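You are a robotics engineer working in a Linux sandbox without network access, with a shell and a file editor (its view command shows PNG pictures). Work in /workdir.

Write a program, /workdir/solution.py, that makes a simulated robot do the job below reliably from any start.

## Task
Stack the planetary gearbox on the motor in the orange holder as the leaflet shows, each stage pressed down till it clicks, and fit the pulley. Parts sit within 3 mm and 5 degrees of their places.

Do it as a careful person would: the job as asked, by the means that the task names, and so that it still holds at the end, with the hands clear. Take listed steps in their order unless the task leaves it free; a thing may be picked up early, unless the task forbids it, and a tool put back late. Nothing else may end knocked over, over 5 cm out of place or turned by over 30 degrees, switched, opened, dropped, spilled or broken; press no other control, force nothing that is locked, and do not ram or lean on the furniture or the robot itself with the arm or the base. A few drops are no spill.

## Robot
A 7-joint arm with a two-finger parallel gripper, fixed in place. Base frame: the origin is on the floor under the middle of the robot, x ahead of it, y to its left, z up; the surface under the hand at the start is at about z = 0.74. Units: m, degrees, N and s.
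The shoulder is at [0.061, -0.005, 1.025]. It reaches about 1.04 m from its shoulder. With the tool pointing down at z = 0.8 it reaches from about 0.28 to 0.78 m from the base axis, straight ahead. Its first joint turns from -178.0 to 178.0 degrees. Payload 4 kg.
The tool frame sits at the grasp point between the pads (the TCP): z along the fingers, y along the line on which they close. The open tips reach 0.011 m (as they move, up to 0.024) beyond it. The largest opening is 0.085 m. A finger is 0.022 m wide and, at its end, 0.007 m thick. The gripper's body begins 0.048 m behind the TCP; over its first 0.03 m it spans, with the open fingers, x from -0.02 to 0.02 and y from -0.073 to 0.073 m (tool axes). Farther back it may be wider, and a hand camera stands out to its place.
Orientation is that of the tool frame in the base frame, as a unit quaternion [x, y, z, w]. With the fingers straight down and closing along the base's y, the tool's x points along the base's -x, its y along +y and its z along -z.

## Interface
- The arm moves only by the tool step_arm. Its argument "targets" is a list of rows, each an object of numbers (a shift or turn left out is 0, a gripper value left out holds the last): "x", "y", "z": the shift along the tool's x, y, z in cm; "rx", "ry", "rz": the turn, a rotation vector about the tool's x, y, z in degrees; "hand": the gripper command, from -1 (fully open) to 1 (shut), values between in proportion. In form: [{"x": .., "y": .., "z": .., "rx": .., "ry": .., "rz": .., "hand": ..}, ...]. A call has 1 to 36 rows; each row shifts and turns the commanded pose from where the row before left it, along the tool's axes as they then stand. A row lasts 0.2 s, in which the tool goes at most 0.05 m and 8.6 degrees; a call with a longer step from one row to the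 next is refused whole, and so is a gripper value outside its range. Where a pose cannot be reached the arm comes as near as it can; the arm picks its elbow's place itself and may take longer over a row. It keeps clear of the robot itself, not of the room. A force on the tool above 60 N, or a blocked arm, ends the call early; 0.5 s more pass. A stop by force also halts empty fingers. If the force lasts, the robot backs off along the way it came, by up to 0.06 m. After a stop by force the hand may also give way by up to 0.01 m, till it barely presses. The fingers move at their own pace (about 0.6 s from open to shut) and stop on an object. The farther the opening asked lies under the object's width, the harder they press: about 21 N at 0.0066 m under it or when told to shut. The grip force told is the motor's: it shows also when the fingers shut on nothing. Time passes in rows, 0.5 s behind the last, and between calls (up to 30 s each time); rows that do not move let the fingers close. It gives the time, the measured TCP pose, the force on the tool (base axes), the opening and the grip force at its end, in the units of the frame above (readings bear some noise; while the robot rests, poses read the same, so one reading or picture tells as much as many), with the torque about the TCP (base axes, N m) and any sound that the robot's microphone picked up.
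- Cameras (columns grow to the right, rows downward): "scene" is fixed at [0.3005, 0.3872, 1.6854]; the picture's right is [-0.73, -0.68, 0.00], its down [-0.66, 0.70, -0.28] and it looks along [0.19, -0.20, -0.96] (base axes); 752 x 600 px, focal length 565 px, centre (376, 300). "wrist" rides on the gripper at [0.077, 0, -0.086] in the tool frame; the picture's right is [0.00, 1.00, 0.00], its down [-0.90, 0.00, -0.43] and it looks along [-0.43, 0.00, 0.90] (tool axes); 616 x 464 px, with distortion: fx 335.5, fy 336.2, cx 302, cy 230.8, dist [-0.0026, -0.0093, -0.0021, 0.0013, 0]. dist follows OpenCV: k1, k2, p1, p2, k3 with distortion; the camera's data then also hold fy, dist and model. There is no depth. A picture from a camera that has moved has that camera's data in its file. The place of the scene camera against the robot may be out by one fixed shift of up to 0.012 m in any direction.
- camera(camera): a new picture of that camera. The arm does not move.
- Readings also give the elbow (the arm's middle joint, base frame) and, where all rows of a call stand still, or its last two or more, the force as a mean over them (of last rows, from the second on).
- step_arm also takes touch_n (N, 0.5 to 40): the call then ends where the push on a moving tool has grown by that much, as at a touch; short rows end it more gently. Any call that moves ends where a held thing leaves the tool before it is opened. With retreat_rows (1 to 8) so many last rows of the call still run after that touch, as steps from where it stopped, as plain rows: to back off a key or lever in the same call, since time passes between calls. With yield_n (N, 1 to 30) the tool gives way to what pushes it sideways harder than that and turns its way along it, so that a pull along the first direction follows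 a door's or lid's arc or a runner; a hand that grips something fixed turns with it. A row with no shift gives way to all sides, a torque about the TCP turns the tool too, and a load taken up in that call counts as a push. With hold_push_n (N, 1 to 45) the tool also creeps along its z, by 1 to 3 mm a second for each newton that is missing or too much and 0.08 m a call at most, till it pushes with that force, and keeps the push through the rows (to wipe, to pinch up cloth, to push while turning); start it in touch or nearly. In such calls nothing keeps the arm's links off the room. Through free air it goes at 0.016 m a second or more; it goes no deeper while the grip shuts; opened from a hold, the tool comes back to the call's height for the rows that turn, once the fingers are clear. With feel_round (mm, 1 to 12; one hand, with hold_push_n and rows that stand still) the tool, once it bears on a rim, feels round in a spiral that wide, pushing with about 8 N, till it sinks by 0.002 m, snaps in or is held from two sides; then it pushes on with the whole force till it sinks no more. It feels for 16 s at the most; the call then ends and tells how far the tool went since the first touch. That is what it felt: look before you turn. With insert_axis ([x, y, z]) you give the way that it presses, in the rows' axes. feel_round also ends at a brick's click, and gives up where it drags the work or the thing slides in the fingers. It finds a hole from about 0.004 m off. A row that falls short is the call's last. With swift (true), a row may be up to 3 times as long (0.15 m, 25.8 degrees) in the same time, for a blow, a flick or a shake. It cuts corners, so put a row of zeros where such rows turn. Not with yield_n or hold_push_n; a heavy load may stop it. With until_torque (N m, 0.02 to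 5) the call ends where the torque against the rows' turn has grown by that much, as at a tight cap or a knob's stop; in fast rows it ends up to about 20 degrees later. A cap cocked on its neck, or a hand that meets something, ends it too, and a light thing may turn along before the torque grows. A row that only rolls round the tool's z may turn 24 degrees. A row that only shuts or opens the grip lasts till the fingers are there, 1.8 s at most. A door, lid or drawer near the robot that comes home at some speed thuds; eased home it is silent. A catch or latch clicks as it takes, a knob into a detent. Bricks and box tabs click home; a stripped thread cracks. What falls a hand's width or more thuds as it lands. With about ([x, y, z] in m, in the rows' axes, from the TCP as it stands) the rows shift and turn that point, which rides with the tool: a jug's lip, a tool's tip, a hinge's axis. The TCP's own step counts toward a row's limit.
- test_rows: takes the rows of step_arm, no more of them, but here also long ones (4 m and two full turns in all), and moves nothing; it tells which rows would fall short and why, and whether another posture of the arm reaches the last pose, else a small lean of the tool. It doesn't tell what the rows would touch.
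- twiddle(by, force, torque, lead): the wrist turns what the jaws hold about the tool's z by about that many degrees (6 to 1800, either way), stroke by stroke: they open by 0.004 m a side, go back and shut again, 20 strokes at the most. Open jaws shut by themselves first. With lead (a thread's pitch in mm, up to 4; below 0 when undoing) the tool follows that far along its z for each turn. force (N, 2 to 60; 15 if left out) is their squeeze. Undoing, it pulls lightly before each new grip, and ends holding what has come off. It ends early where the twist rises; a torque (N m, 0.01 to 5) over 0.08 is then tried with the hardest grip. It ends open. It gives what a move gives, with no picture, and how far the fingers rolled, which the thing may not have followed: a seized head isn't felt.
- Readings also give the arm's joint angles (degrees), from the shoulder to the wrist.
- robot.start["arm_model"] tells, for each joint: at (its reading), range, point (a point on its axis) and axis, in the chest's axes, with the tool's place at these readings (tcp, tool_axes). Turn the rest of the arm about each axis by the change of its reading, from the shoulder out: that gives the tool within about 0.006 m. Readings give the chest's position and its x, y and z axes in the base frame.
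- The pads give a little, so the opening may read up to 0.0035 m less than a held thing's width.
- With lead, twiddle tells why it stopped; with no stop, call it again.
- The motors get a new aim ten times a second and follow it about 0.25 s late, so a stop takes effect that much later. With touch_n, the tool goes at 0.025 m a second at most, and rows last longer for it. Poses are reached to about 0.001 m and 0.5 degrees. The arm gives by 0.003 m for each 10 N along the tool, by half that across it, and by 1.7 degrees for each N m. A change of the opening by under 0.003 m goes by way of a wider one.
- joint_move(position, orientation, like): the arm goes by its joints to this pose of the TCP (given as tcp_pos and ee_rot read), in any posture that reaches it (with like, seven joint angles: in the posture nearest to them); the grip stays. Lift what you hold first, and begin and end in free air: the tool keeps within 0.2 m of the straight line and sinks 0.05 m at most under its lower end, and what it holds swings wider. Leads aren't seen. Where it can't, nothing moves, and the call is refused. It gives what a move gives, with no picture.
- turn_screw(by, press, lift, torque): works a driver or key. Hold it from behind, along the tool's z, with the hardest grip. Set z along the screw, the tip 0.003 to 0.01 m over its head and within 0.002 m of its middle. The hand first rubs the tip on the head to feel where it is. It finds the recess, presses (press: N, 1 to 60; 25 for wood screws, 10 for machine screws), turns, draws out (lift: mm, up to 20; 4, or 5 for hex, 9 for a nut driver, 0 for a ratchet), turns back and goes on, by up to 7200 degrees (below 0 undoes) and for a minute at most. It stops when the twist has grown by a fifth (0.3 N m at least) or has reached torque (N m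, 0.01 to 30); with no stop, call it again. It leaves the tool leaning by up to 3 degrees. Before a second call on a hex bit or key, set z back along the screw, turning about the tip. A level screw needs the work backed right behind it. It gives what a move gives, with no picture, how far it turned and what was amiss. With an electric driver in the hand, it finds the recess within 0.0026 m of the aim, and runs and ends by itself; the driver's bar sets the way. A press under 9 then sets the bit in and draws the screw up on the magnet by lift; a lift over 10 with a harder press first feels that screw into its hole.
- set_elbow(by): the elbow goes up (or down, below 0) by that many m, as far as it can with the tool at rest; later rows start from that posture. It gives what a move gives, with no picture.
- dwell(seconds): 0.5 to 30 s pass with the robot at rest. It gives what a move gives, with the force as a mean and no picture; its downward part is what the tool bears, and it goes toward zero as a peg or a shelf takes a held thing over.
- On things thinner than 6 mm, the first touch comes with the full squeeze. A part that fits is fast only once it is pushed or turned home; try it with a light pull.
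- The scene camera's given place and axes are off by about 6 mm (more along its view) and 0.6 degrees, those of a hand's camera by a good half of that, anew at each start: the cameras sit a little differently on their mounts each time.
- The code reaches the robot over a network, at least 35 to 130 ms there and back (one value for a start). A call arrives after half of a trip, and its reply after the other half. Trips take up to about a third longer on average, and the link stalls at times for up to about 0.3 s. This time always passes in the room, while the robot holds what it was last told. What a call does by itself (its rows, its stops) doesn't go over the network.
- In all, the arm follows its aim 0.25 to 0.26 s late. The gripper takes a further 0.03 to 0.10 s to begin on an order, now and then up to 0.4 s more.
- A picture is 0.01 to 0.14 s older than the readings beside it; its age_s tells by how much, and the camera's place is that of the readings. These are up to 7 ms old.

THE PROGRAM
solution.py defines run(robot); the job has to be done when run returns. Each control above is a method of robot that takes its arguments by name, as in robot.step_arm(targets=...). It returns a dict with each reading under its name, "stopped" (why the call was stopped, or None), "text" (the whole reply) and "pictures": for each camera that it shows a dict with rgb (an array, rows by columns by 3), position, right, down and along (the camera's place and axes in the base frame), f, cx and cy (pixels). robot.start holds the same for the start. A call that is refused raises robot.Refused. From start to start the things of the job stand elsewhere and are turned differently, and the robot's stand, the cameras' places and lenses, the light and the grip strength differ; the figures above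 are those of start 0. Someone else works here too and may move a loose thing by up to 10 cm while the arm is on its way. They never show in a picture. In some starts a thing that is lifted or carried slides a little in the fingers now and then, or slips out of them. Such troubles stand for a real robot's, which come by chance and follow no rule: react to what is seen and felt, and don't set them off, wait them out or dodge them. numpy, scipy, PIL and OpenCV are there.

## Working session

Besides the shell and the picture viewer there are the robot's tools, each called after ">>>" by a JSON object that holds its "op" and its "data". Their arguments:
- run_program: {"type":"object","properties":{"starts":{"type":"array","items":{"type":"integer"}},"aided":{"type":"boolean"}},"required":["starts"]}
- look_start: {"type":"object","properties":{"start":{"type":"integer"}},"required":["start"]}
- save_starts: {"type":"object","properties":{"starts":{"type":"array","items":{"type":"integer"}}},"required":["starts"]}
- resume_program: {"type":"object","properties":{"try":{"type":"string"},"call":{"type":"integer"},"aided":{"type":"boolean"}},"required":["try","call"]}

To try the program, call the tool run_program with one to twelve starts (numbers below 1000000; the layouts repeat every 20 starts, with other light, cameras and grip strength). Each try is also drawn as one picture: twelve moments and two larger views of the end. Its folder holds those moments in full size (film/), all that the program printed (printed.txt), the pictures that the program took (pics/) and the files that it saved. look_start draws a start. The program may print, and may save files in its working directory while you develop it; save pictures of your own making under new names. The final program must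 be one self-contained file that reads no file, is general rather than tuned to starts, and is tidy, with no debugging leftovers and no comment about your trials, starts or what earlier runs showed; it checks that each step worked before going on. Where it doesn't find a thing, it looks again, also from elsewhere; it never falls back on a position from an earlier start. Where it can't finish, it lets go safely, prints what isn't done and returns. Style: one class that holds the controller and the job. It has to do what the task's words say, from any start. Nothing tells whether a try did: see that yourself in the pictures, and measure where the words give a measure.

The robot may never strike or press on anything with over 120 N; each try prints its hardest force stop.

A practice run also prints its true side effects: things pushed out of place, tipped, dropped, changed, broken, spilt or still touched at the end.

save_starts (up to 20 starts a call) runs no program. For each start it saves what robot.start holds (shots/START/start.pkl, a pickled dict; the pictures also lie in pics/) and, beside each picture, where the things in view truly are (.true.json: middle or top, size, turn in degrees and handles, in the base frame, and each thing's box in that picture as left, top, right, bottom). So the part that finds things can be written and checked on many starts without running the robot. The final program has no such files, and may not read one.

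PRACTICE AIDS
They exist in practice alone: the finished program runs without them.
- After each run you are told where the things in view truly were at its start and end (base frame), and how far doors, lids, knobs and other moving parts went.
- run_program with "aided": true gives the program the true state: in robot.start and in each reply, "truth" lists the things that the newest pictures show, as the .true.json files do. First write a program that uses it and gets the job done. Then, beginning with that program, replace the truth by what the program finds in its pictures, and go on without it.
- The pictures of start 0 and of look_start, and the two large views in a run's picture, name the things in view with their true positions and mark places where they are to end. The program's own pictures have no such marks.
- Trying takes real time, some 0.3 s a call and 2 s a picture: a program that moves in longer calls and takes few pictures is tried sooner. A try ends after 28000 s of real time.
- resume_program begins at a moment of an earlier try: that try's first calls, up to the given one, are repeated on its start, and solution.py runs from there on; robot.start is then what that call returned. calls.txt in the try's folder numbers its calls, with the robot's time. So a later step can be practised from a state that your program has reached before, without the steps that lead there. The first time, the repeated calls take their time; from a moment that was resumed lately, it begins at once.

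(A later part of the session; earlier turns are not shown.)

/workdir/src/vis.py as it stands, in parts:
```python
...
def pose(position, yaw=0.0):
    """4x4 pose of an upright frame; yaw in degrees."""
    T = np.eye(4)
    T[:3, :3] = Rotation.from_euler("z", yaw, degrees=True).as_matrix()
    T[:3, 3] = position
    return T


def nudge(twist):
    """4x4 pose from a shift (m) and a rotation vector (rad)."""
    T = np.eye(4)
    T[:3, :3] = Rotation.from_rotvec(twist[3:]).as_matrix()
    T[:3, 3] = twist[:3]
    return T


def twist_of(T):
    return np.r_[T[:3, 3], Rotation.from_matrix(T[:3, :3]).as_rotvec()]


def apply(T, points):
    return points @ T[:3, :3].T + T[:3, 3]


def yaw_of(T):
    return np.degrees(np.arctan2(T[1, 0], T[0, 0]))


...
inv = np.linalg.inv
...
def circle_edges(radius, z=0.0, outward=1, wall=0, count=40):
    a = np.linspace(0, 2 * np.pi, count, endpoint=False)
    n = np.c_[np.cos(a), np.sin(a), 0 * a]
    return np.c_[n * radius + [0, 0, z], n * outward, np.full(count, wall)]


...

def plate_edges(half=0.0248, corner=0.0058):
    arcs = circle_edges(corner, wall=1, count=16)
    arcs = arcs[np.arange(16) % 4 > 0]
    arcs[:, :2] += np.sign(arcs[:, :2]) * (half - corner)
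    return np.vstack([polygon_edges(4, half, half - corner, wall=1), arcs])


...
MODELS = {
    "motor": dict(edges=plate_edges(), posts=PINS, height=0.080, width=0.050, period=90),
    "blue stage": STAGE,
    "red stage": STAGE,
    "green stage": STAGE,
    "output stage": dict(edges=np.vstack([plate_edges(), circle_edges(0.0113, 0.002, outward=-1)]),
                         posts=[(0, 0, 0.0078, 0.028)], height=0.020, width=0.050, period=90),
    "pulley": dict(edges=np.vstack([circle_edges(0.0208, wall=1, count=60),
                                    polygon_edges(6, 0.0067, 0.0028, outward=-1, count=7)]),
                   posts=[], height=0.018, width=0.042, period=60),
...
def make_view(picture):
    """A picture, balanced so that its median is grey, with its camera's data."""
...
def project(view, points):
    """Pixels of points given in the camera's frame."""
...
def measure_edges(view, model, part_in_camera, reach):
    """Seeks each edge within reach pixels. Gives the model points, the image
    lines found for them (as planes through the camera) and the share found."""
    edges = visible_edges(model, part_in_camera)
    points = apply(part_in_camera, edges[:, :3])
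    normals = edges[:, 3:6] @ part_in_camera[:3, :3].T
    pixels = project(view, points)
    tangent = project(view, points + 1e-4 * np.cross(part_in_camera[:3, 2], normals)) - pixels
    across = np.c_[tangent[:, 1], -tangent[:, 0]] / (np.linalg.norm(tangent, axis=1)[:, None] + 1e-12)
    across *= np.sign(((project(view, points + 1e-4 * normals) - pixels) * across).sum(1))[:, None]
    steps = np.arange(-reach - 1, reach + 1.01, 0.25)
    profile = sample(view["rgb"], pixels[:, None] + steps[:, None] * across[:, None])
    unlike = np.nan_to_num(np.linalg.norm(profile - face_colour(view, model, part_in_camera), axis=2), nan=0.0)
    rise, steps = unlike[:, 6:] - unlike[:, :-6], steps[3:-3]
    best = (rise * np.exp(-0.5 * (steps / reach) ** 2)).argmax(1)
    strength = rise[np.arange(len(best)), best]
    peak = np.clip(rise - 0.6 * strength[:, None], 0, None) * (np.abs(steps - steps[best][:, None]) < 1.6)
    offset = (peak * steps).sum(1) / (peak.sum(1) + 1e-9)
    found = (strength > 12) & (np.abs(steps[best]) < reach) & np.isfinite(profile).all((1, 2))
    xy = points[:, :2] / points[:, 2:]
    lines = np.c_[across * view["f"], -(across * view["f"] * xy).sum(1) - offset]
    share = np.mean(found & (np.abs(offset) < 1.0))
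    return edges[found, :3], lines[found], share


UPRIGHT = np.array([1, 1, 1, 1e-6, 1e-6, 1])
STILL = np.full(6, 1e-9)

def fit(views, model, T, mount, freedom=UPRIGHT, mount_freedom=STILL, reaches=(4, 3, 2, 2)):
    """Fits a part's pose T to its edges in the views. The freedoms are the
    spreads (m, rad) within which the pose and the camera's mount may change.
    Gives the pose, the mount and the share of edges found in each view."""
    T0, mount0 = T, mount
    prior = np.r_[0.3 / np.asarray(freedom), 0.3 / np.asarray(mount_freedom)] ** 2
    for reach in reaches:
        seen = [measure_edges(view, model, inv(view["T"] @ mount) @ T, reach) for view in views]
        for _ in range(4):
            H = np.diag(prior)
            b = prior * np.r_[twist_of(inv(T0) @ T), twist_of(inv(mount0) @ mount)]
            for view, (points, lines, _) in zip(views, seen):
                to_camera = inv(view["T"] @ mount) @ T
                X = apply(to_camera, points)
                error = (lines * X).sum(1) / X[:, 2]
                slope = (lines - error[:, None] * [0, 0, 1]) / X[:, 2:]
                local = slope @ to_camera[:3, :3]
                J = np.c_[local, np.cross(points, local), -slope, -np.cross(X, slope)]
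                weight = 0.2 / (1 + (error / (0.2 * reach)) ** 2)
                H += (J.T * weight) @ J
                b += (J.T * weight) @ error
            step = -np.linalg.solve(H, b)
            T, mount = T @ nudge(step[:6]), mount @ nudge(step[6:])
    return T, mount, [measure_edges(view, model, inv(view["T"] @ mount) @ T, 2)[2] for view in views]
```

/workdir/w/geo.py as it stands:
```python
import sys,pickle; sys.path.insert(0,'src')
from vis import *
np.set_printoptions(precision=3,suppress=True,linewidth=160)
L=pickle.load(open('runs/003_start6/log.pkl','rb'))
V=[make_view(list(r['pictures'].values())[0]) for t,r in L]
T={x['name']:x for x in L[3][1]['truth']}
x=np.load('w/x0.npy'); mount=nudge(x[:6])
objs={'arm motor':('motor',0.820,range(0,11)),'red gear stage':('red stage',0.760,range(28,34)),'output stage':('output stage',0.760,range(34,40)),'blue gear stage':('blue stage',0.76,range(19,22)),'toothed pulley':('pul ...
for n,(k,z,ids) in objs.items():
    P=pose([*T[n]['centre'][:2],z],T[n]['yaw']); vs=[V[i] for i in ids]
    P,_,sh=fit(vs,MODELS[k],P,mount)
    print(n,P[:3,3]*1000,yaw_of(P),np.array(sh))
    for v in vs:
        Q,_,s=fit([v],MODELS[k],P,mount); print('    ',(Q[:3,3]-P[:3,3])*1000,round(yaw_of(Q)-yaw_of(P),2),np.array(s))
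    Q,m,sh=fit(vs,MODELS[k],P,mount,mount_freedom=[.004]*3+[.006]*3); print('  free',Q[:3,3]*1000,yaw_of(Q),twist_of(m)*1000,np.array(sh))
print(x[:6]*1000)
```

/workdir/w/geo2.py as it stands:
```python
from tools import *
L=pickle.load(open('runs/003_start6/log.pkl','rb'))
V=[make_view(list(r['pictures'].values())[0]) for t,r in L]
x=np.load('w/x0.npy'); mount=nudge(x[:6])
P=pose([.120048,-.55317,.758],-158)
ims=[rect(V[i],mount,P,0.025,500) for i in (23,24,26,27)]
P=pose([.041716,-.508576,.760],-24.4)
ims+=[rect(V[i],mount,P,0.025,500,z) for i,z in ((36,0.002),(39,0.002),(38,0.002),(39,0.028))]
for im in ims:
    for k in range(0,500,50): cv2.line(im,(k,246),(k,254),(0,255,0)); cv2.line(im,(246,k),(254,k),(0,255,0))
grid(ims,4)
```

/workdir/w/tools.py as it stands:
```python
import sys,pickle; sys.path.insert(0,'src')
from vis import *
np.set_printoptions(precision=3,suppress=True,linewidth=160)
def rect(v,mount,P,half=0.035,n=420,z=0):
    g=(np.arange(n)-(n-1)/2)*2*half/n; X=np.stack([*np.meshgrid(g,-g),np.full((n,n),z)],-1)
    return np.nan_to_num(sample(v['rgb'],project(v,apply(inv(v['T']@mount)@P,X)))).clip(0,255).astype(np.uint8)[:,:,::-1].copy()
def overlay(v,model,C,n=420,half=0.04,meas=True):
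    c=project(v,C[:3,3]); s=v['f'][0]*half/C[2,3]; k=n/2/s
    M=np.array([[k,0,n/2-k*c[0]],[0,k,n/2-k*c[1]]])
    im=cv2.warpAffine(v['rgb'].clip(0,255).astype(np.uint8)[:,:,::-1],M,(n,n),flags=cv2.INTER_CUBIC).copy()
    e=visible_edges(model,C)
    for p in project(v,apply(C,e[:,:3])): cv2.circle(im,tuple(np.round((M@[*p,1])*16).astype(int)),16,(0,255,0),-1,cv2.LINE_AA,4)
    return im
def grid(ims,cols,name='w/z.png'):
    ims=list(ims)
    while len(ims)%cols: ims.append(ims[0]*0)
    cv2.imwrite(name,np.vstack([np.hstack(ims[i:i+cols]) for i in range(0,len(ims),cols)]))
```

View /workdir/w/z.png

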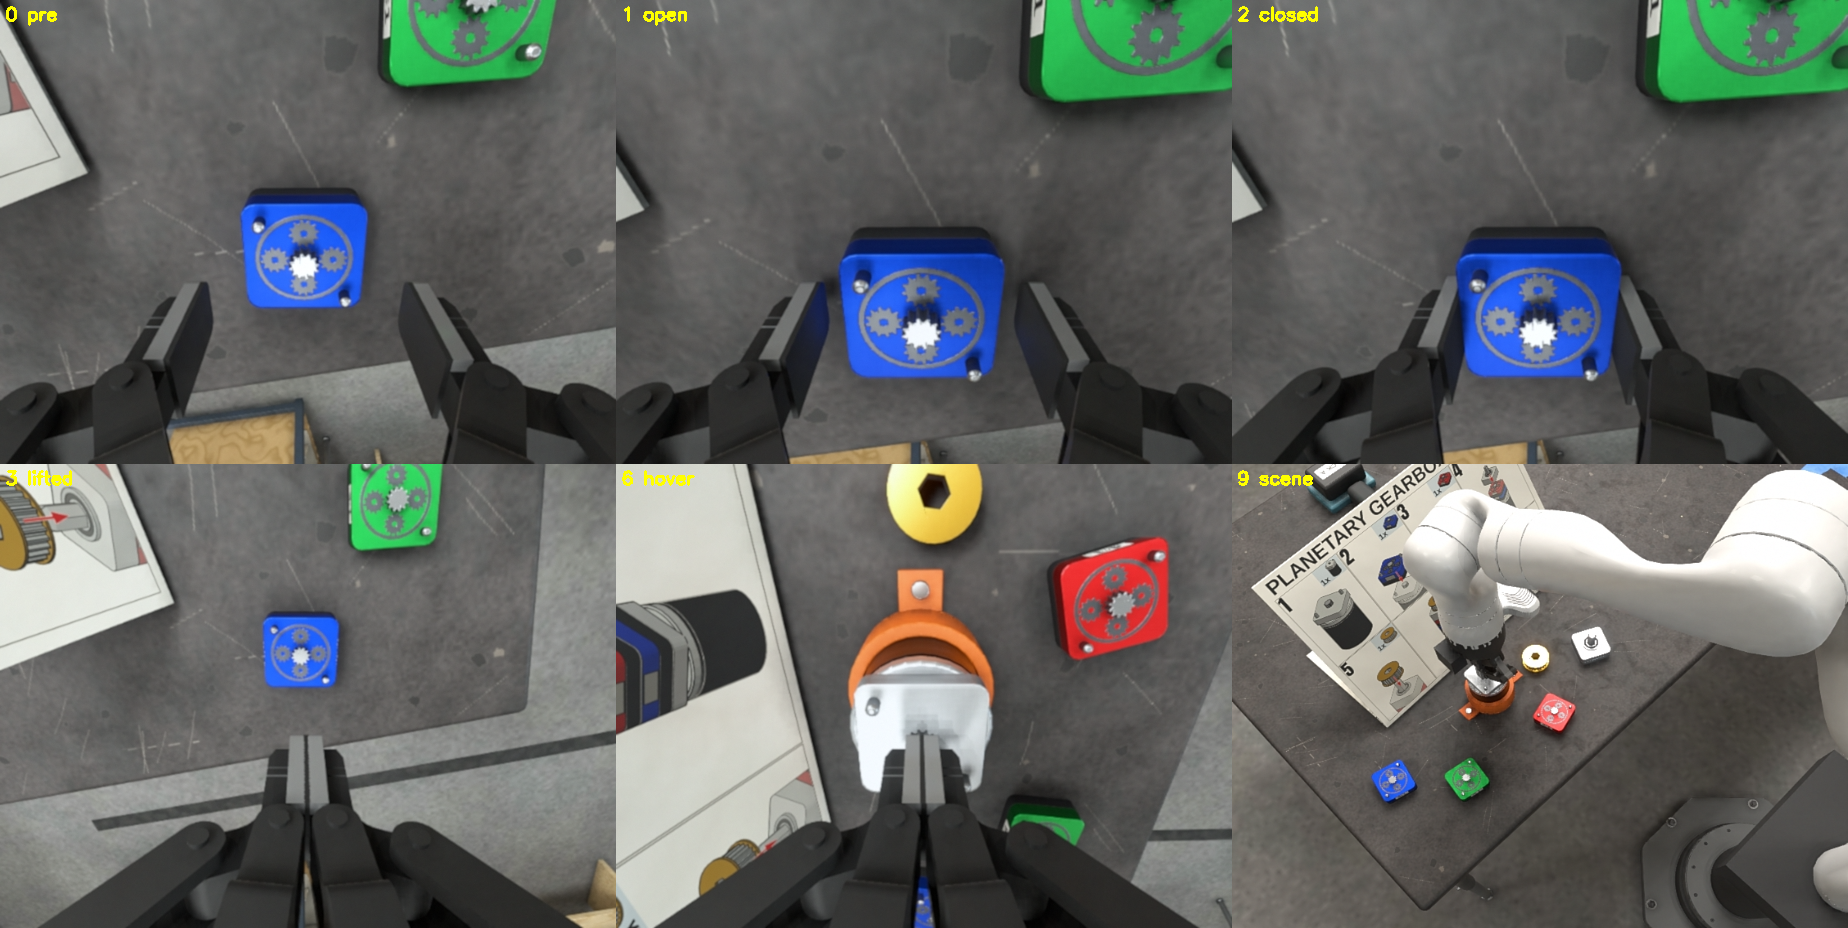

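```bash
cd /workdir && python3 w/geo2.py
```

```text
(no output)
```

View /workdir/w/z.png

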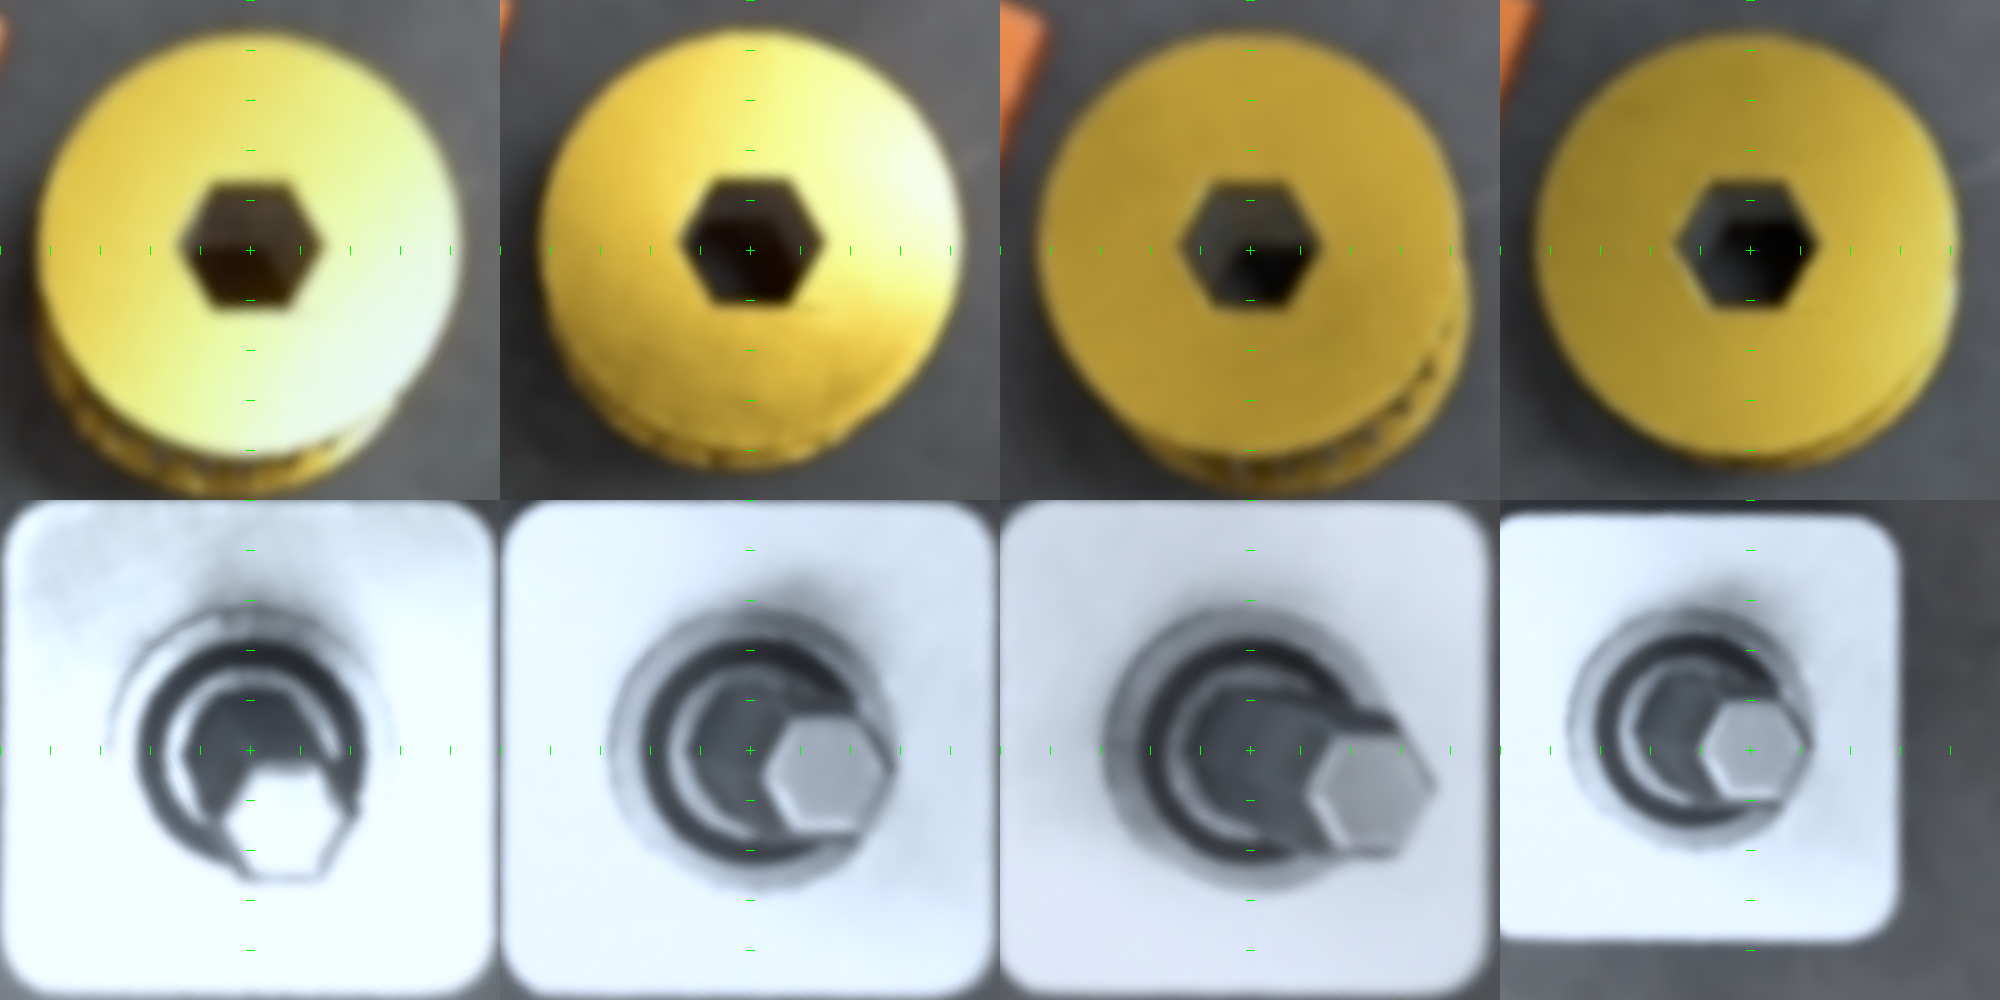

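```bash
cd /workdir && python3 - <<'E'
import re
s=open('src/vis.py').read()
a=s.index('def fit(')
s=s[:a]+'''def fit(views, model, T, mount, freedom=UPRIGHT, mount_freedom=STILL, reaches=(4, 3, 2, 2, 2)):
    """Fits a part's pose T to its edges in the views. The freedoms are the
    spreads (m, rad) within which the pose and the camera's mount may change.
    Gives the pose, the mount and the share of edges found in each view."""
    T0, mount0 = T, mount
    prior = np.r_[0.3 / np.asarray(freedom), 0.3 / np.asarray(mount_freedom)] ** 2
    for reach in reaches:
        J, error, shares = [], [], []
        for view in views:
            to_camera = inv(view["T"] @ mount) @ T
            points, slopes, offsets, share = measure_edges(view, model, to_camera, reach)
            local = slopes @ to_camera[:3, :3]
            J.append(np.c_[local, np.cross(points, local), -slopes, -np.cross(apply(to_camera, points), slopes)])
            error.append(-offsets)
            shares.append(share)
        J, error, step = np.vstack(J), np.concatenate(error), np.zeros(12)
        moved = np.r_[twist_of(inv(T0) @ T), twist_of(inv(mount0) @ mount)]
        for _ in range(5):
            weighted = J.T * 0.2 / (1 + ((error + J @ step) / (0.2 * reach)) ** 2)
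            step = -np.linalg.solve(weighted @ J + np.diag(prior), weighted @ error + prior * moved)
        T, mount = T @ nudge(step[:6]), mount @ nudge(step[6:])
    return T, mount, shares
'''
s=s.replace('''    """Seeks each edge within reach pixels. Gives the model points, the image
    lines found for them (as planes through the camera) and the share found."""''','''    """Seeks each edge within reach pixels. For those found it gives the model
    point, the pixels that it crosses per metre along the camera's axes and its
    offset in pixels; last, the share of edges that lie where the model says."""''')
s=s.replace('''    xy = points[:, :2] / points[:, 2:]
    lines = np.c_[across * view["f"], -(across * view["f"] * xy).sum(1) - offset]
    share = np.mean(found & (np.abs(offset) < 1.0))
    return edges[found, :3], lines[found], share''','''    scaled = across * view["f"]
    slopes = np.c_[scaled, -(scaled * points[:, :2]).sum(1) / points[:, 2]] / points[:, 2:]
    return edges[found, :3], slopes[found], offset[found], np.mean(found & (np.abs(offset) < 1.0))''')
s=s.replace("circle_edges(0.0208, wall=1","circle_edges(0.021, wall=1").replace("6, 0.0067,","6, 0.00655,").replace("half=0.0248, corner=0.0058","half=0.025, corner=0.006")
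open('src/vis.py','w').write(s)
E
python3 w/geo.py | grep -v '^     ' ; python3 w/geo.py | tail -9
cat > w/hand.py <<'E'
from tools import *
def box(x,y,z):
    return np.array([[a,b,c] for a in x for b in y for c in z])
B=[box((0.06,0.105),(-.02,.02),(-.125,-.068)),box((0.03,0.085),(-.047,.047),(-.19,-.14)),box((-.075,-.04),(-.02,.02),(-.15,-.10)),box((-.02,.02),(-.073,.073),(-.078,-.048)),box((-.011,.011),(-.0495,.0495),(-.02,.011))]
ims=[]
for s in (14,16,17,10,4,7):
    d=pickle.load(open(f'shots/{s}/start.pkl','rb')); v=make_view(d['pictures']['scene'])
    T=np.eye(4); T[:3,:3]=Rotation.from_quat(d['ee_rot']).as_matrix(); T[:3,3]=d['tcp_pos']
    C=inv(v['T'])@T; c=project(v,apply(C,np.array([0,0,-.08]))); k=2
    M=np.array([[k,0,300-k*c[0]],[0,k,250-k*c[1]]])
    im=cv2.warpAffine(((v['rgb']/255).clip(0,1)**.6*255).astype(np.uint8)[:,:,::-1],M,(600,500)).copy()
    for b in B:
        p=(project(v,apply(C,b))*k+M[:,2]).astype(int)
        for i in range(8):
            for j in (1,2,4):
                if i&j==0: cv2.line(im,tuple(p[i]),tuple(p[i|j]),(0,255,0),1)
    ims.append(im)
grid(ims,3)
E
python3 w/hand.py
```

```text
arm motor [ 210.884 -559.743  820.226] 179.59873377675376 [0.882 0.913 0.9   0.825 0.976 1.    0.792 0.843 0.826 0.839 0.868]
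  free [ 210.871 -559.742  820.768] 179.72087862355505 [-1.562  0.637  3.94   5.107  2.917  1.718] [0.882 0.913 0.9   0.895 0.976 1.    0.806 0.871 0.826 0.732 0.868]
red gear stage [ 168.903 -462.676  759.679] -73.88843152326842 [0.858 0.913 0.896 0.77  0.874 0.896]
  free [ 168.556 -462.453  758.488] -73.91706093106691 [-1.525 -0.504  4.963  4.619  1.238  5.442] [0.892 0.98  0.881 0.785 0.852 0.843]
output stage [  41.751 -508.684  760.24 ] -24.636457782534 [1. 1. 1. 1. 1. 1.]
  free [  41.785 -508.743  758.255] -24.729919134619973 [-1.607 -0.599  6.366  4.179  2.631  5.311] [1. 1. 1. 1. 1. 1.]
blue gear stage [ 416.433 -544.715  759.038] -12.076164721622632 [0.75  0.897 0.896]
  free [ 416.229 -544.835  759.398] -11.978404903747155 [-1.288  0.38   4.06   4.486  0.543  1.884] [0.725 0.89  0.896]
toothed pulley [ 120.134 -553.459  758.578] -159.3269819285737 [1.    0.989 0.817 0.944 0.968 0.854]
  free [ 120.174 -553.28   757.575] -158.94496021095148 [-1.753 -0.168  4.913  4.898  4.248  1.063] [1.    0.989 0.829 0.944 0.958 0.902]
[-1.376  0.429  4.423  5.208  1.755  3.698]
toothed pulley [ 120.134 -553.459  758.578] -159.3269819285737 [1.    0.989 0.817 0.944 0.968 0.854]
     [-0.336  0.099  0.429] 3.42 [1.]
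     [-0.086  0.238  0.18 ] 0.79 [0.979]
     [-0.023 -0.673 -0.49 ] 0.22 [0.915]
     [0.095 0.046 0.15 ] 1.09 [0.956]
     [-0.157  0.018  0.207] 6.78 [0.979]
     [-0.131  0.229  1.122] -0.13 [0.817]
  free [ 120.174 -553.28   757.575] -158.94496021095148 [-1.753 -0.168  4.913  4.898  4.248  1.063] [1.    0.989 0.829 0.944 0.958 0.902]
[-1.376  0.429  4.423  5.208  1.755  3.698]
```

View /workdir/w/z.png

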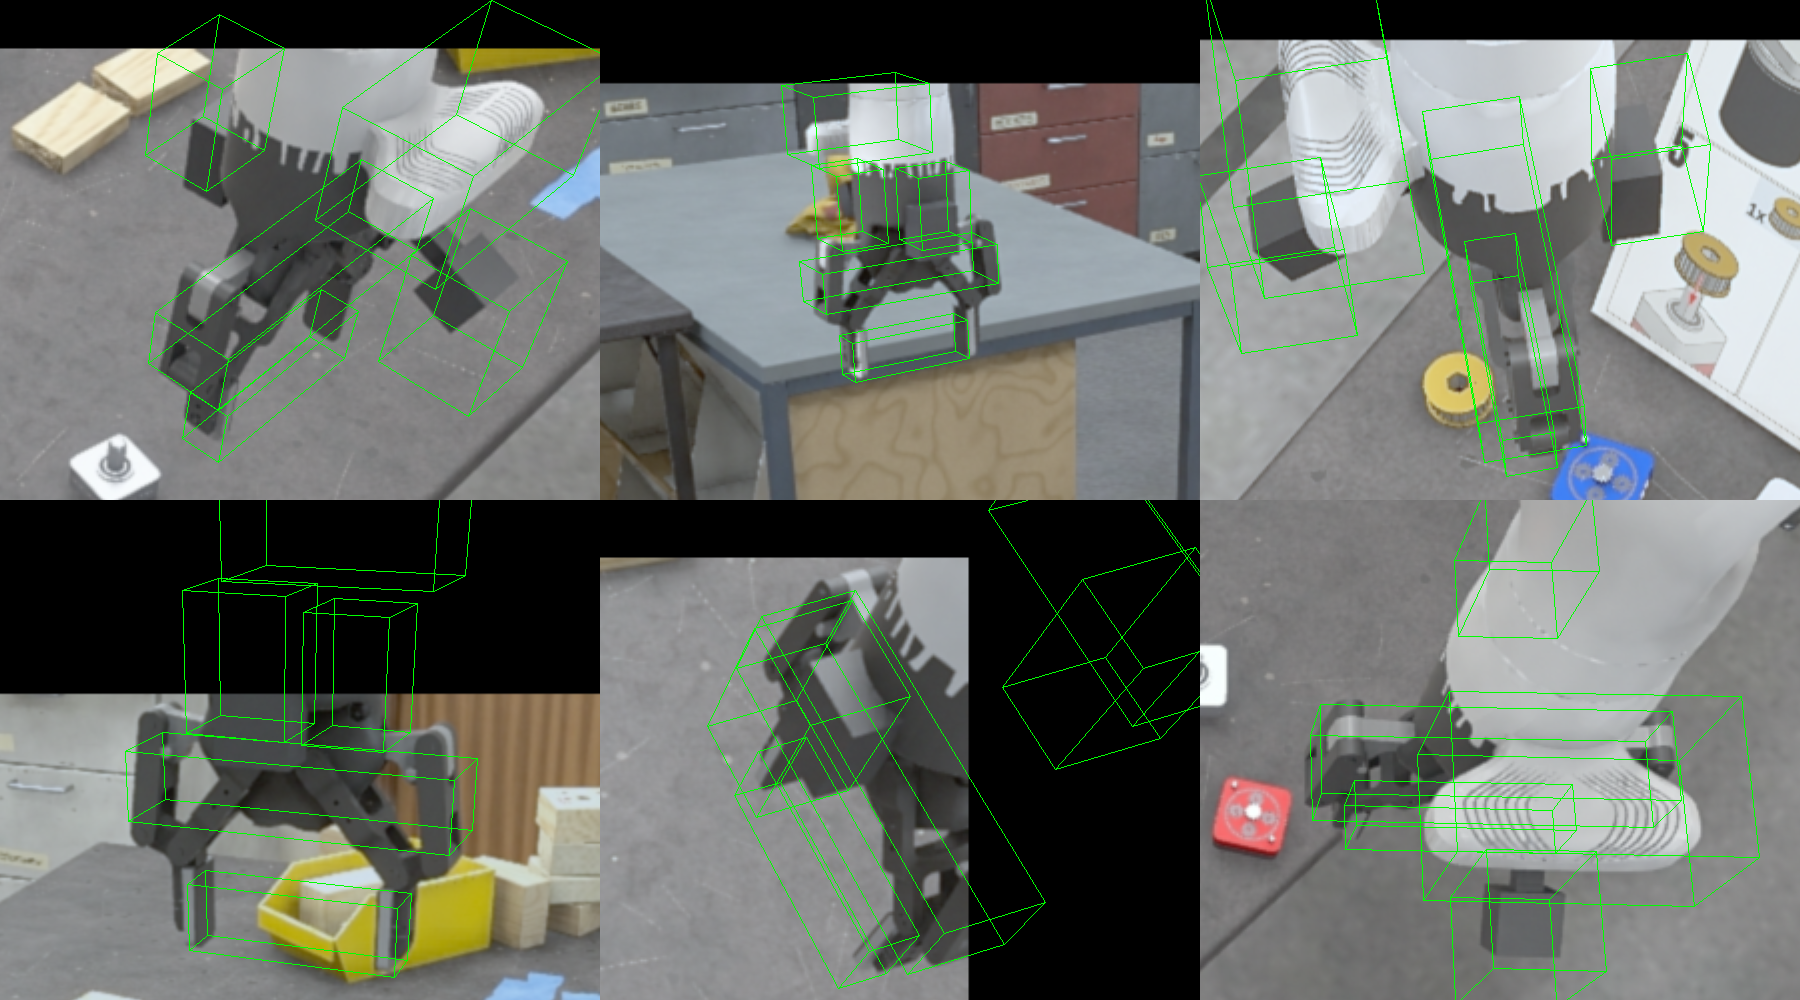

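```bash
cd /workdir && cat > w/geo3.py <<'E'
from tools import *
L=pickle.load(open('runs/003_start6/log.pkl','rb'))
V=[make_view(list(r['pictures'].values())[0]) for t,r in L]
x=np.load('w/x0.npy'); mount=nudge(x[:6])
P=pose([.120134,-.553459,.758],-158); M=MODELS['pulley']
for i in (26,23):
    Q=P
    for k in range(4):
        Q,_,s=fit([V[i]],M,Q,mount,reaches=(2,)); print(yaw_of(Q),Q[:3,3],s)
    pts,sl,off,sh=measure_edges(V[i],M,inv(V[i]['T']@mount)@P,2)
    print(off[-42:].reshape(6,7)); print(off[:-42])
E
python3 w/geo3.py
```

```text
-157.38030447960548 [ 0.12  -0.553  0.759] [np.float64(0.968421052631579)]
-155.55865302389972 [ 0.12  -0.553  0.759] [np.float64(0.968421052631579)]
-153.34940745360572 [ 0.12  -0.553  0.759] [np.float64(0.9787234042553191)]
-151.99328663912723 [ 0.12  -0.553  0.759] [np.float64(0.9578947368421052)]
[[0.154 0.108 0.153 0.139 0.117 0.153 0.13 ]
 [0.374 0.303 0.351 0.438 0.416 0.527 0.506]
 [0.754 0.771 0.652 0.495 0.45  0.528 0.603]
 [0.758 0.716 0.653 0.561 0.519 0.585 0.812]
 [0.597 0.719 0.751 0.774 0.735 0.72  0.801]
 [0.441 0.458 0.475 0.48  0.425 0.382 0.57 ]]
[ 0.964  0.858  0.818  0.996  0.805  0.696  0.477  0.383  0.487  0.354  0.337  0.41   0.404  0.367  0.467  0.532  0.54   0.437  0.396  0.263  0.18   0.212
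  0.322  0.317  0.132  0.343  0.273  0.243  0.286  0.219  0.118  0.093  0.049  0.151  0.062  0.17  -0.048 -0.106 -0.207 -0.229 -0.021 -0.094 -0.228 -0.127
 -0.278 -0.133 -0.404 -0.063 -0.276 -0.174  1.882  1.902]
-158.30302280072084 [ 0.12  -0.553  0.759] [np.float64(0.9789473684210527)]
-158.3610780380826 [ 0.12  -0.553  0.759] [np.float64(0.9789473684210527)]
-158.39616839607817 [ 0.12  -0.553  0.759] [np.float64(0.9789473684210527)]
-158.47852314817055 [ 0.12  -0.553  0.759] [np.float64(0.9789473684210527)]
[[0.266 0.182 0.169 0.173 0.185 0.23  0.248]
 [0.455 0.352 0.52  0.549 0.375 0.328 0.354]
 [0.464 0.457 0.493 0.536 0.511 0.467 0.463]
 [0.731 0.801 0.716 0.667 0.634 0.576 0.578]
 [0.51  0.474 0.472 0.47  0.519 0.586 0.614]
 [0.125 0.106 0.145 0.234 0.288 0.299 0.313]]
[ 0.472  0.437  0.522  0.383  0.34   0.353  0.29   0.134  0.108  0.063  0.158  0.03   0.161  0.235  0.225  0.14   0.196  0.217  0.321  0.135  0.243  0.194
  0.273  0.2    0.089  0.193  0.223  0.252  0.389  0.229  0.107 -0.023 -0.195  0.066  0.06   0.027 -0.104 -0.093 -0.026  0.057  0.218  0.258  0.146  0.131
  0.009  0.376  0.374  0.35   0.402  0.501  0.422]
```

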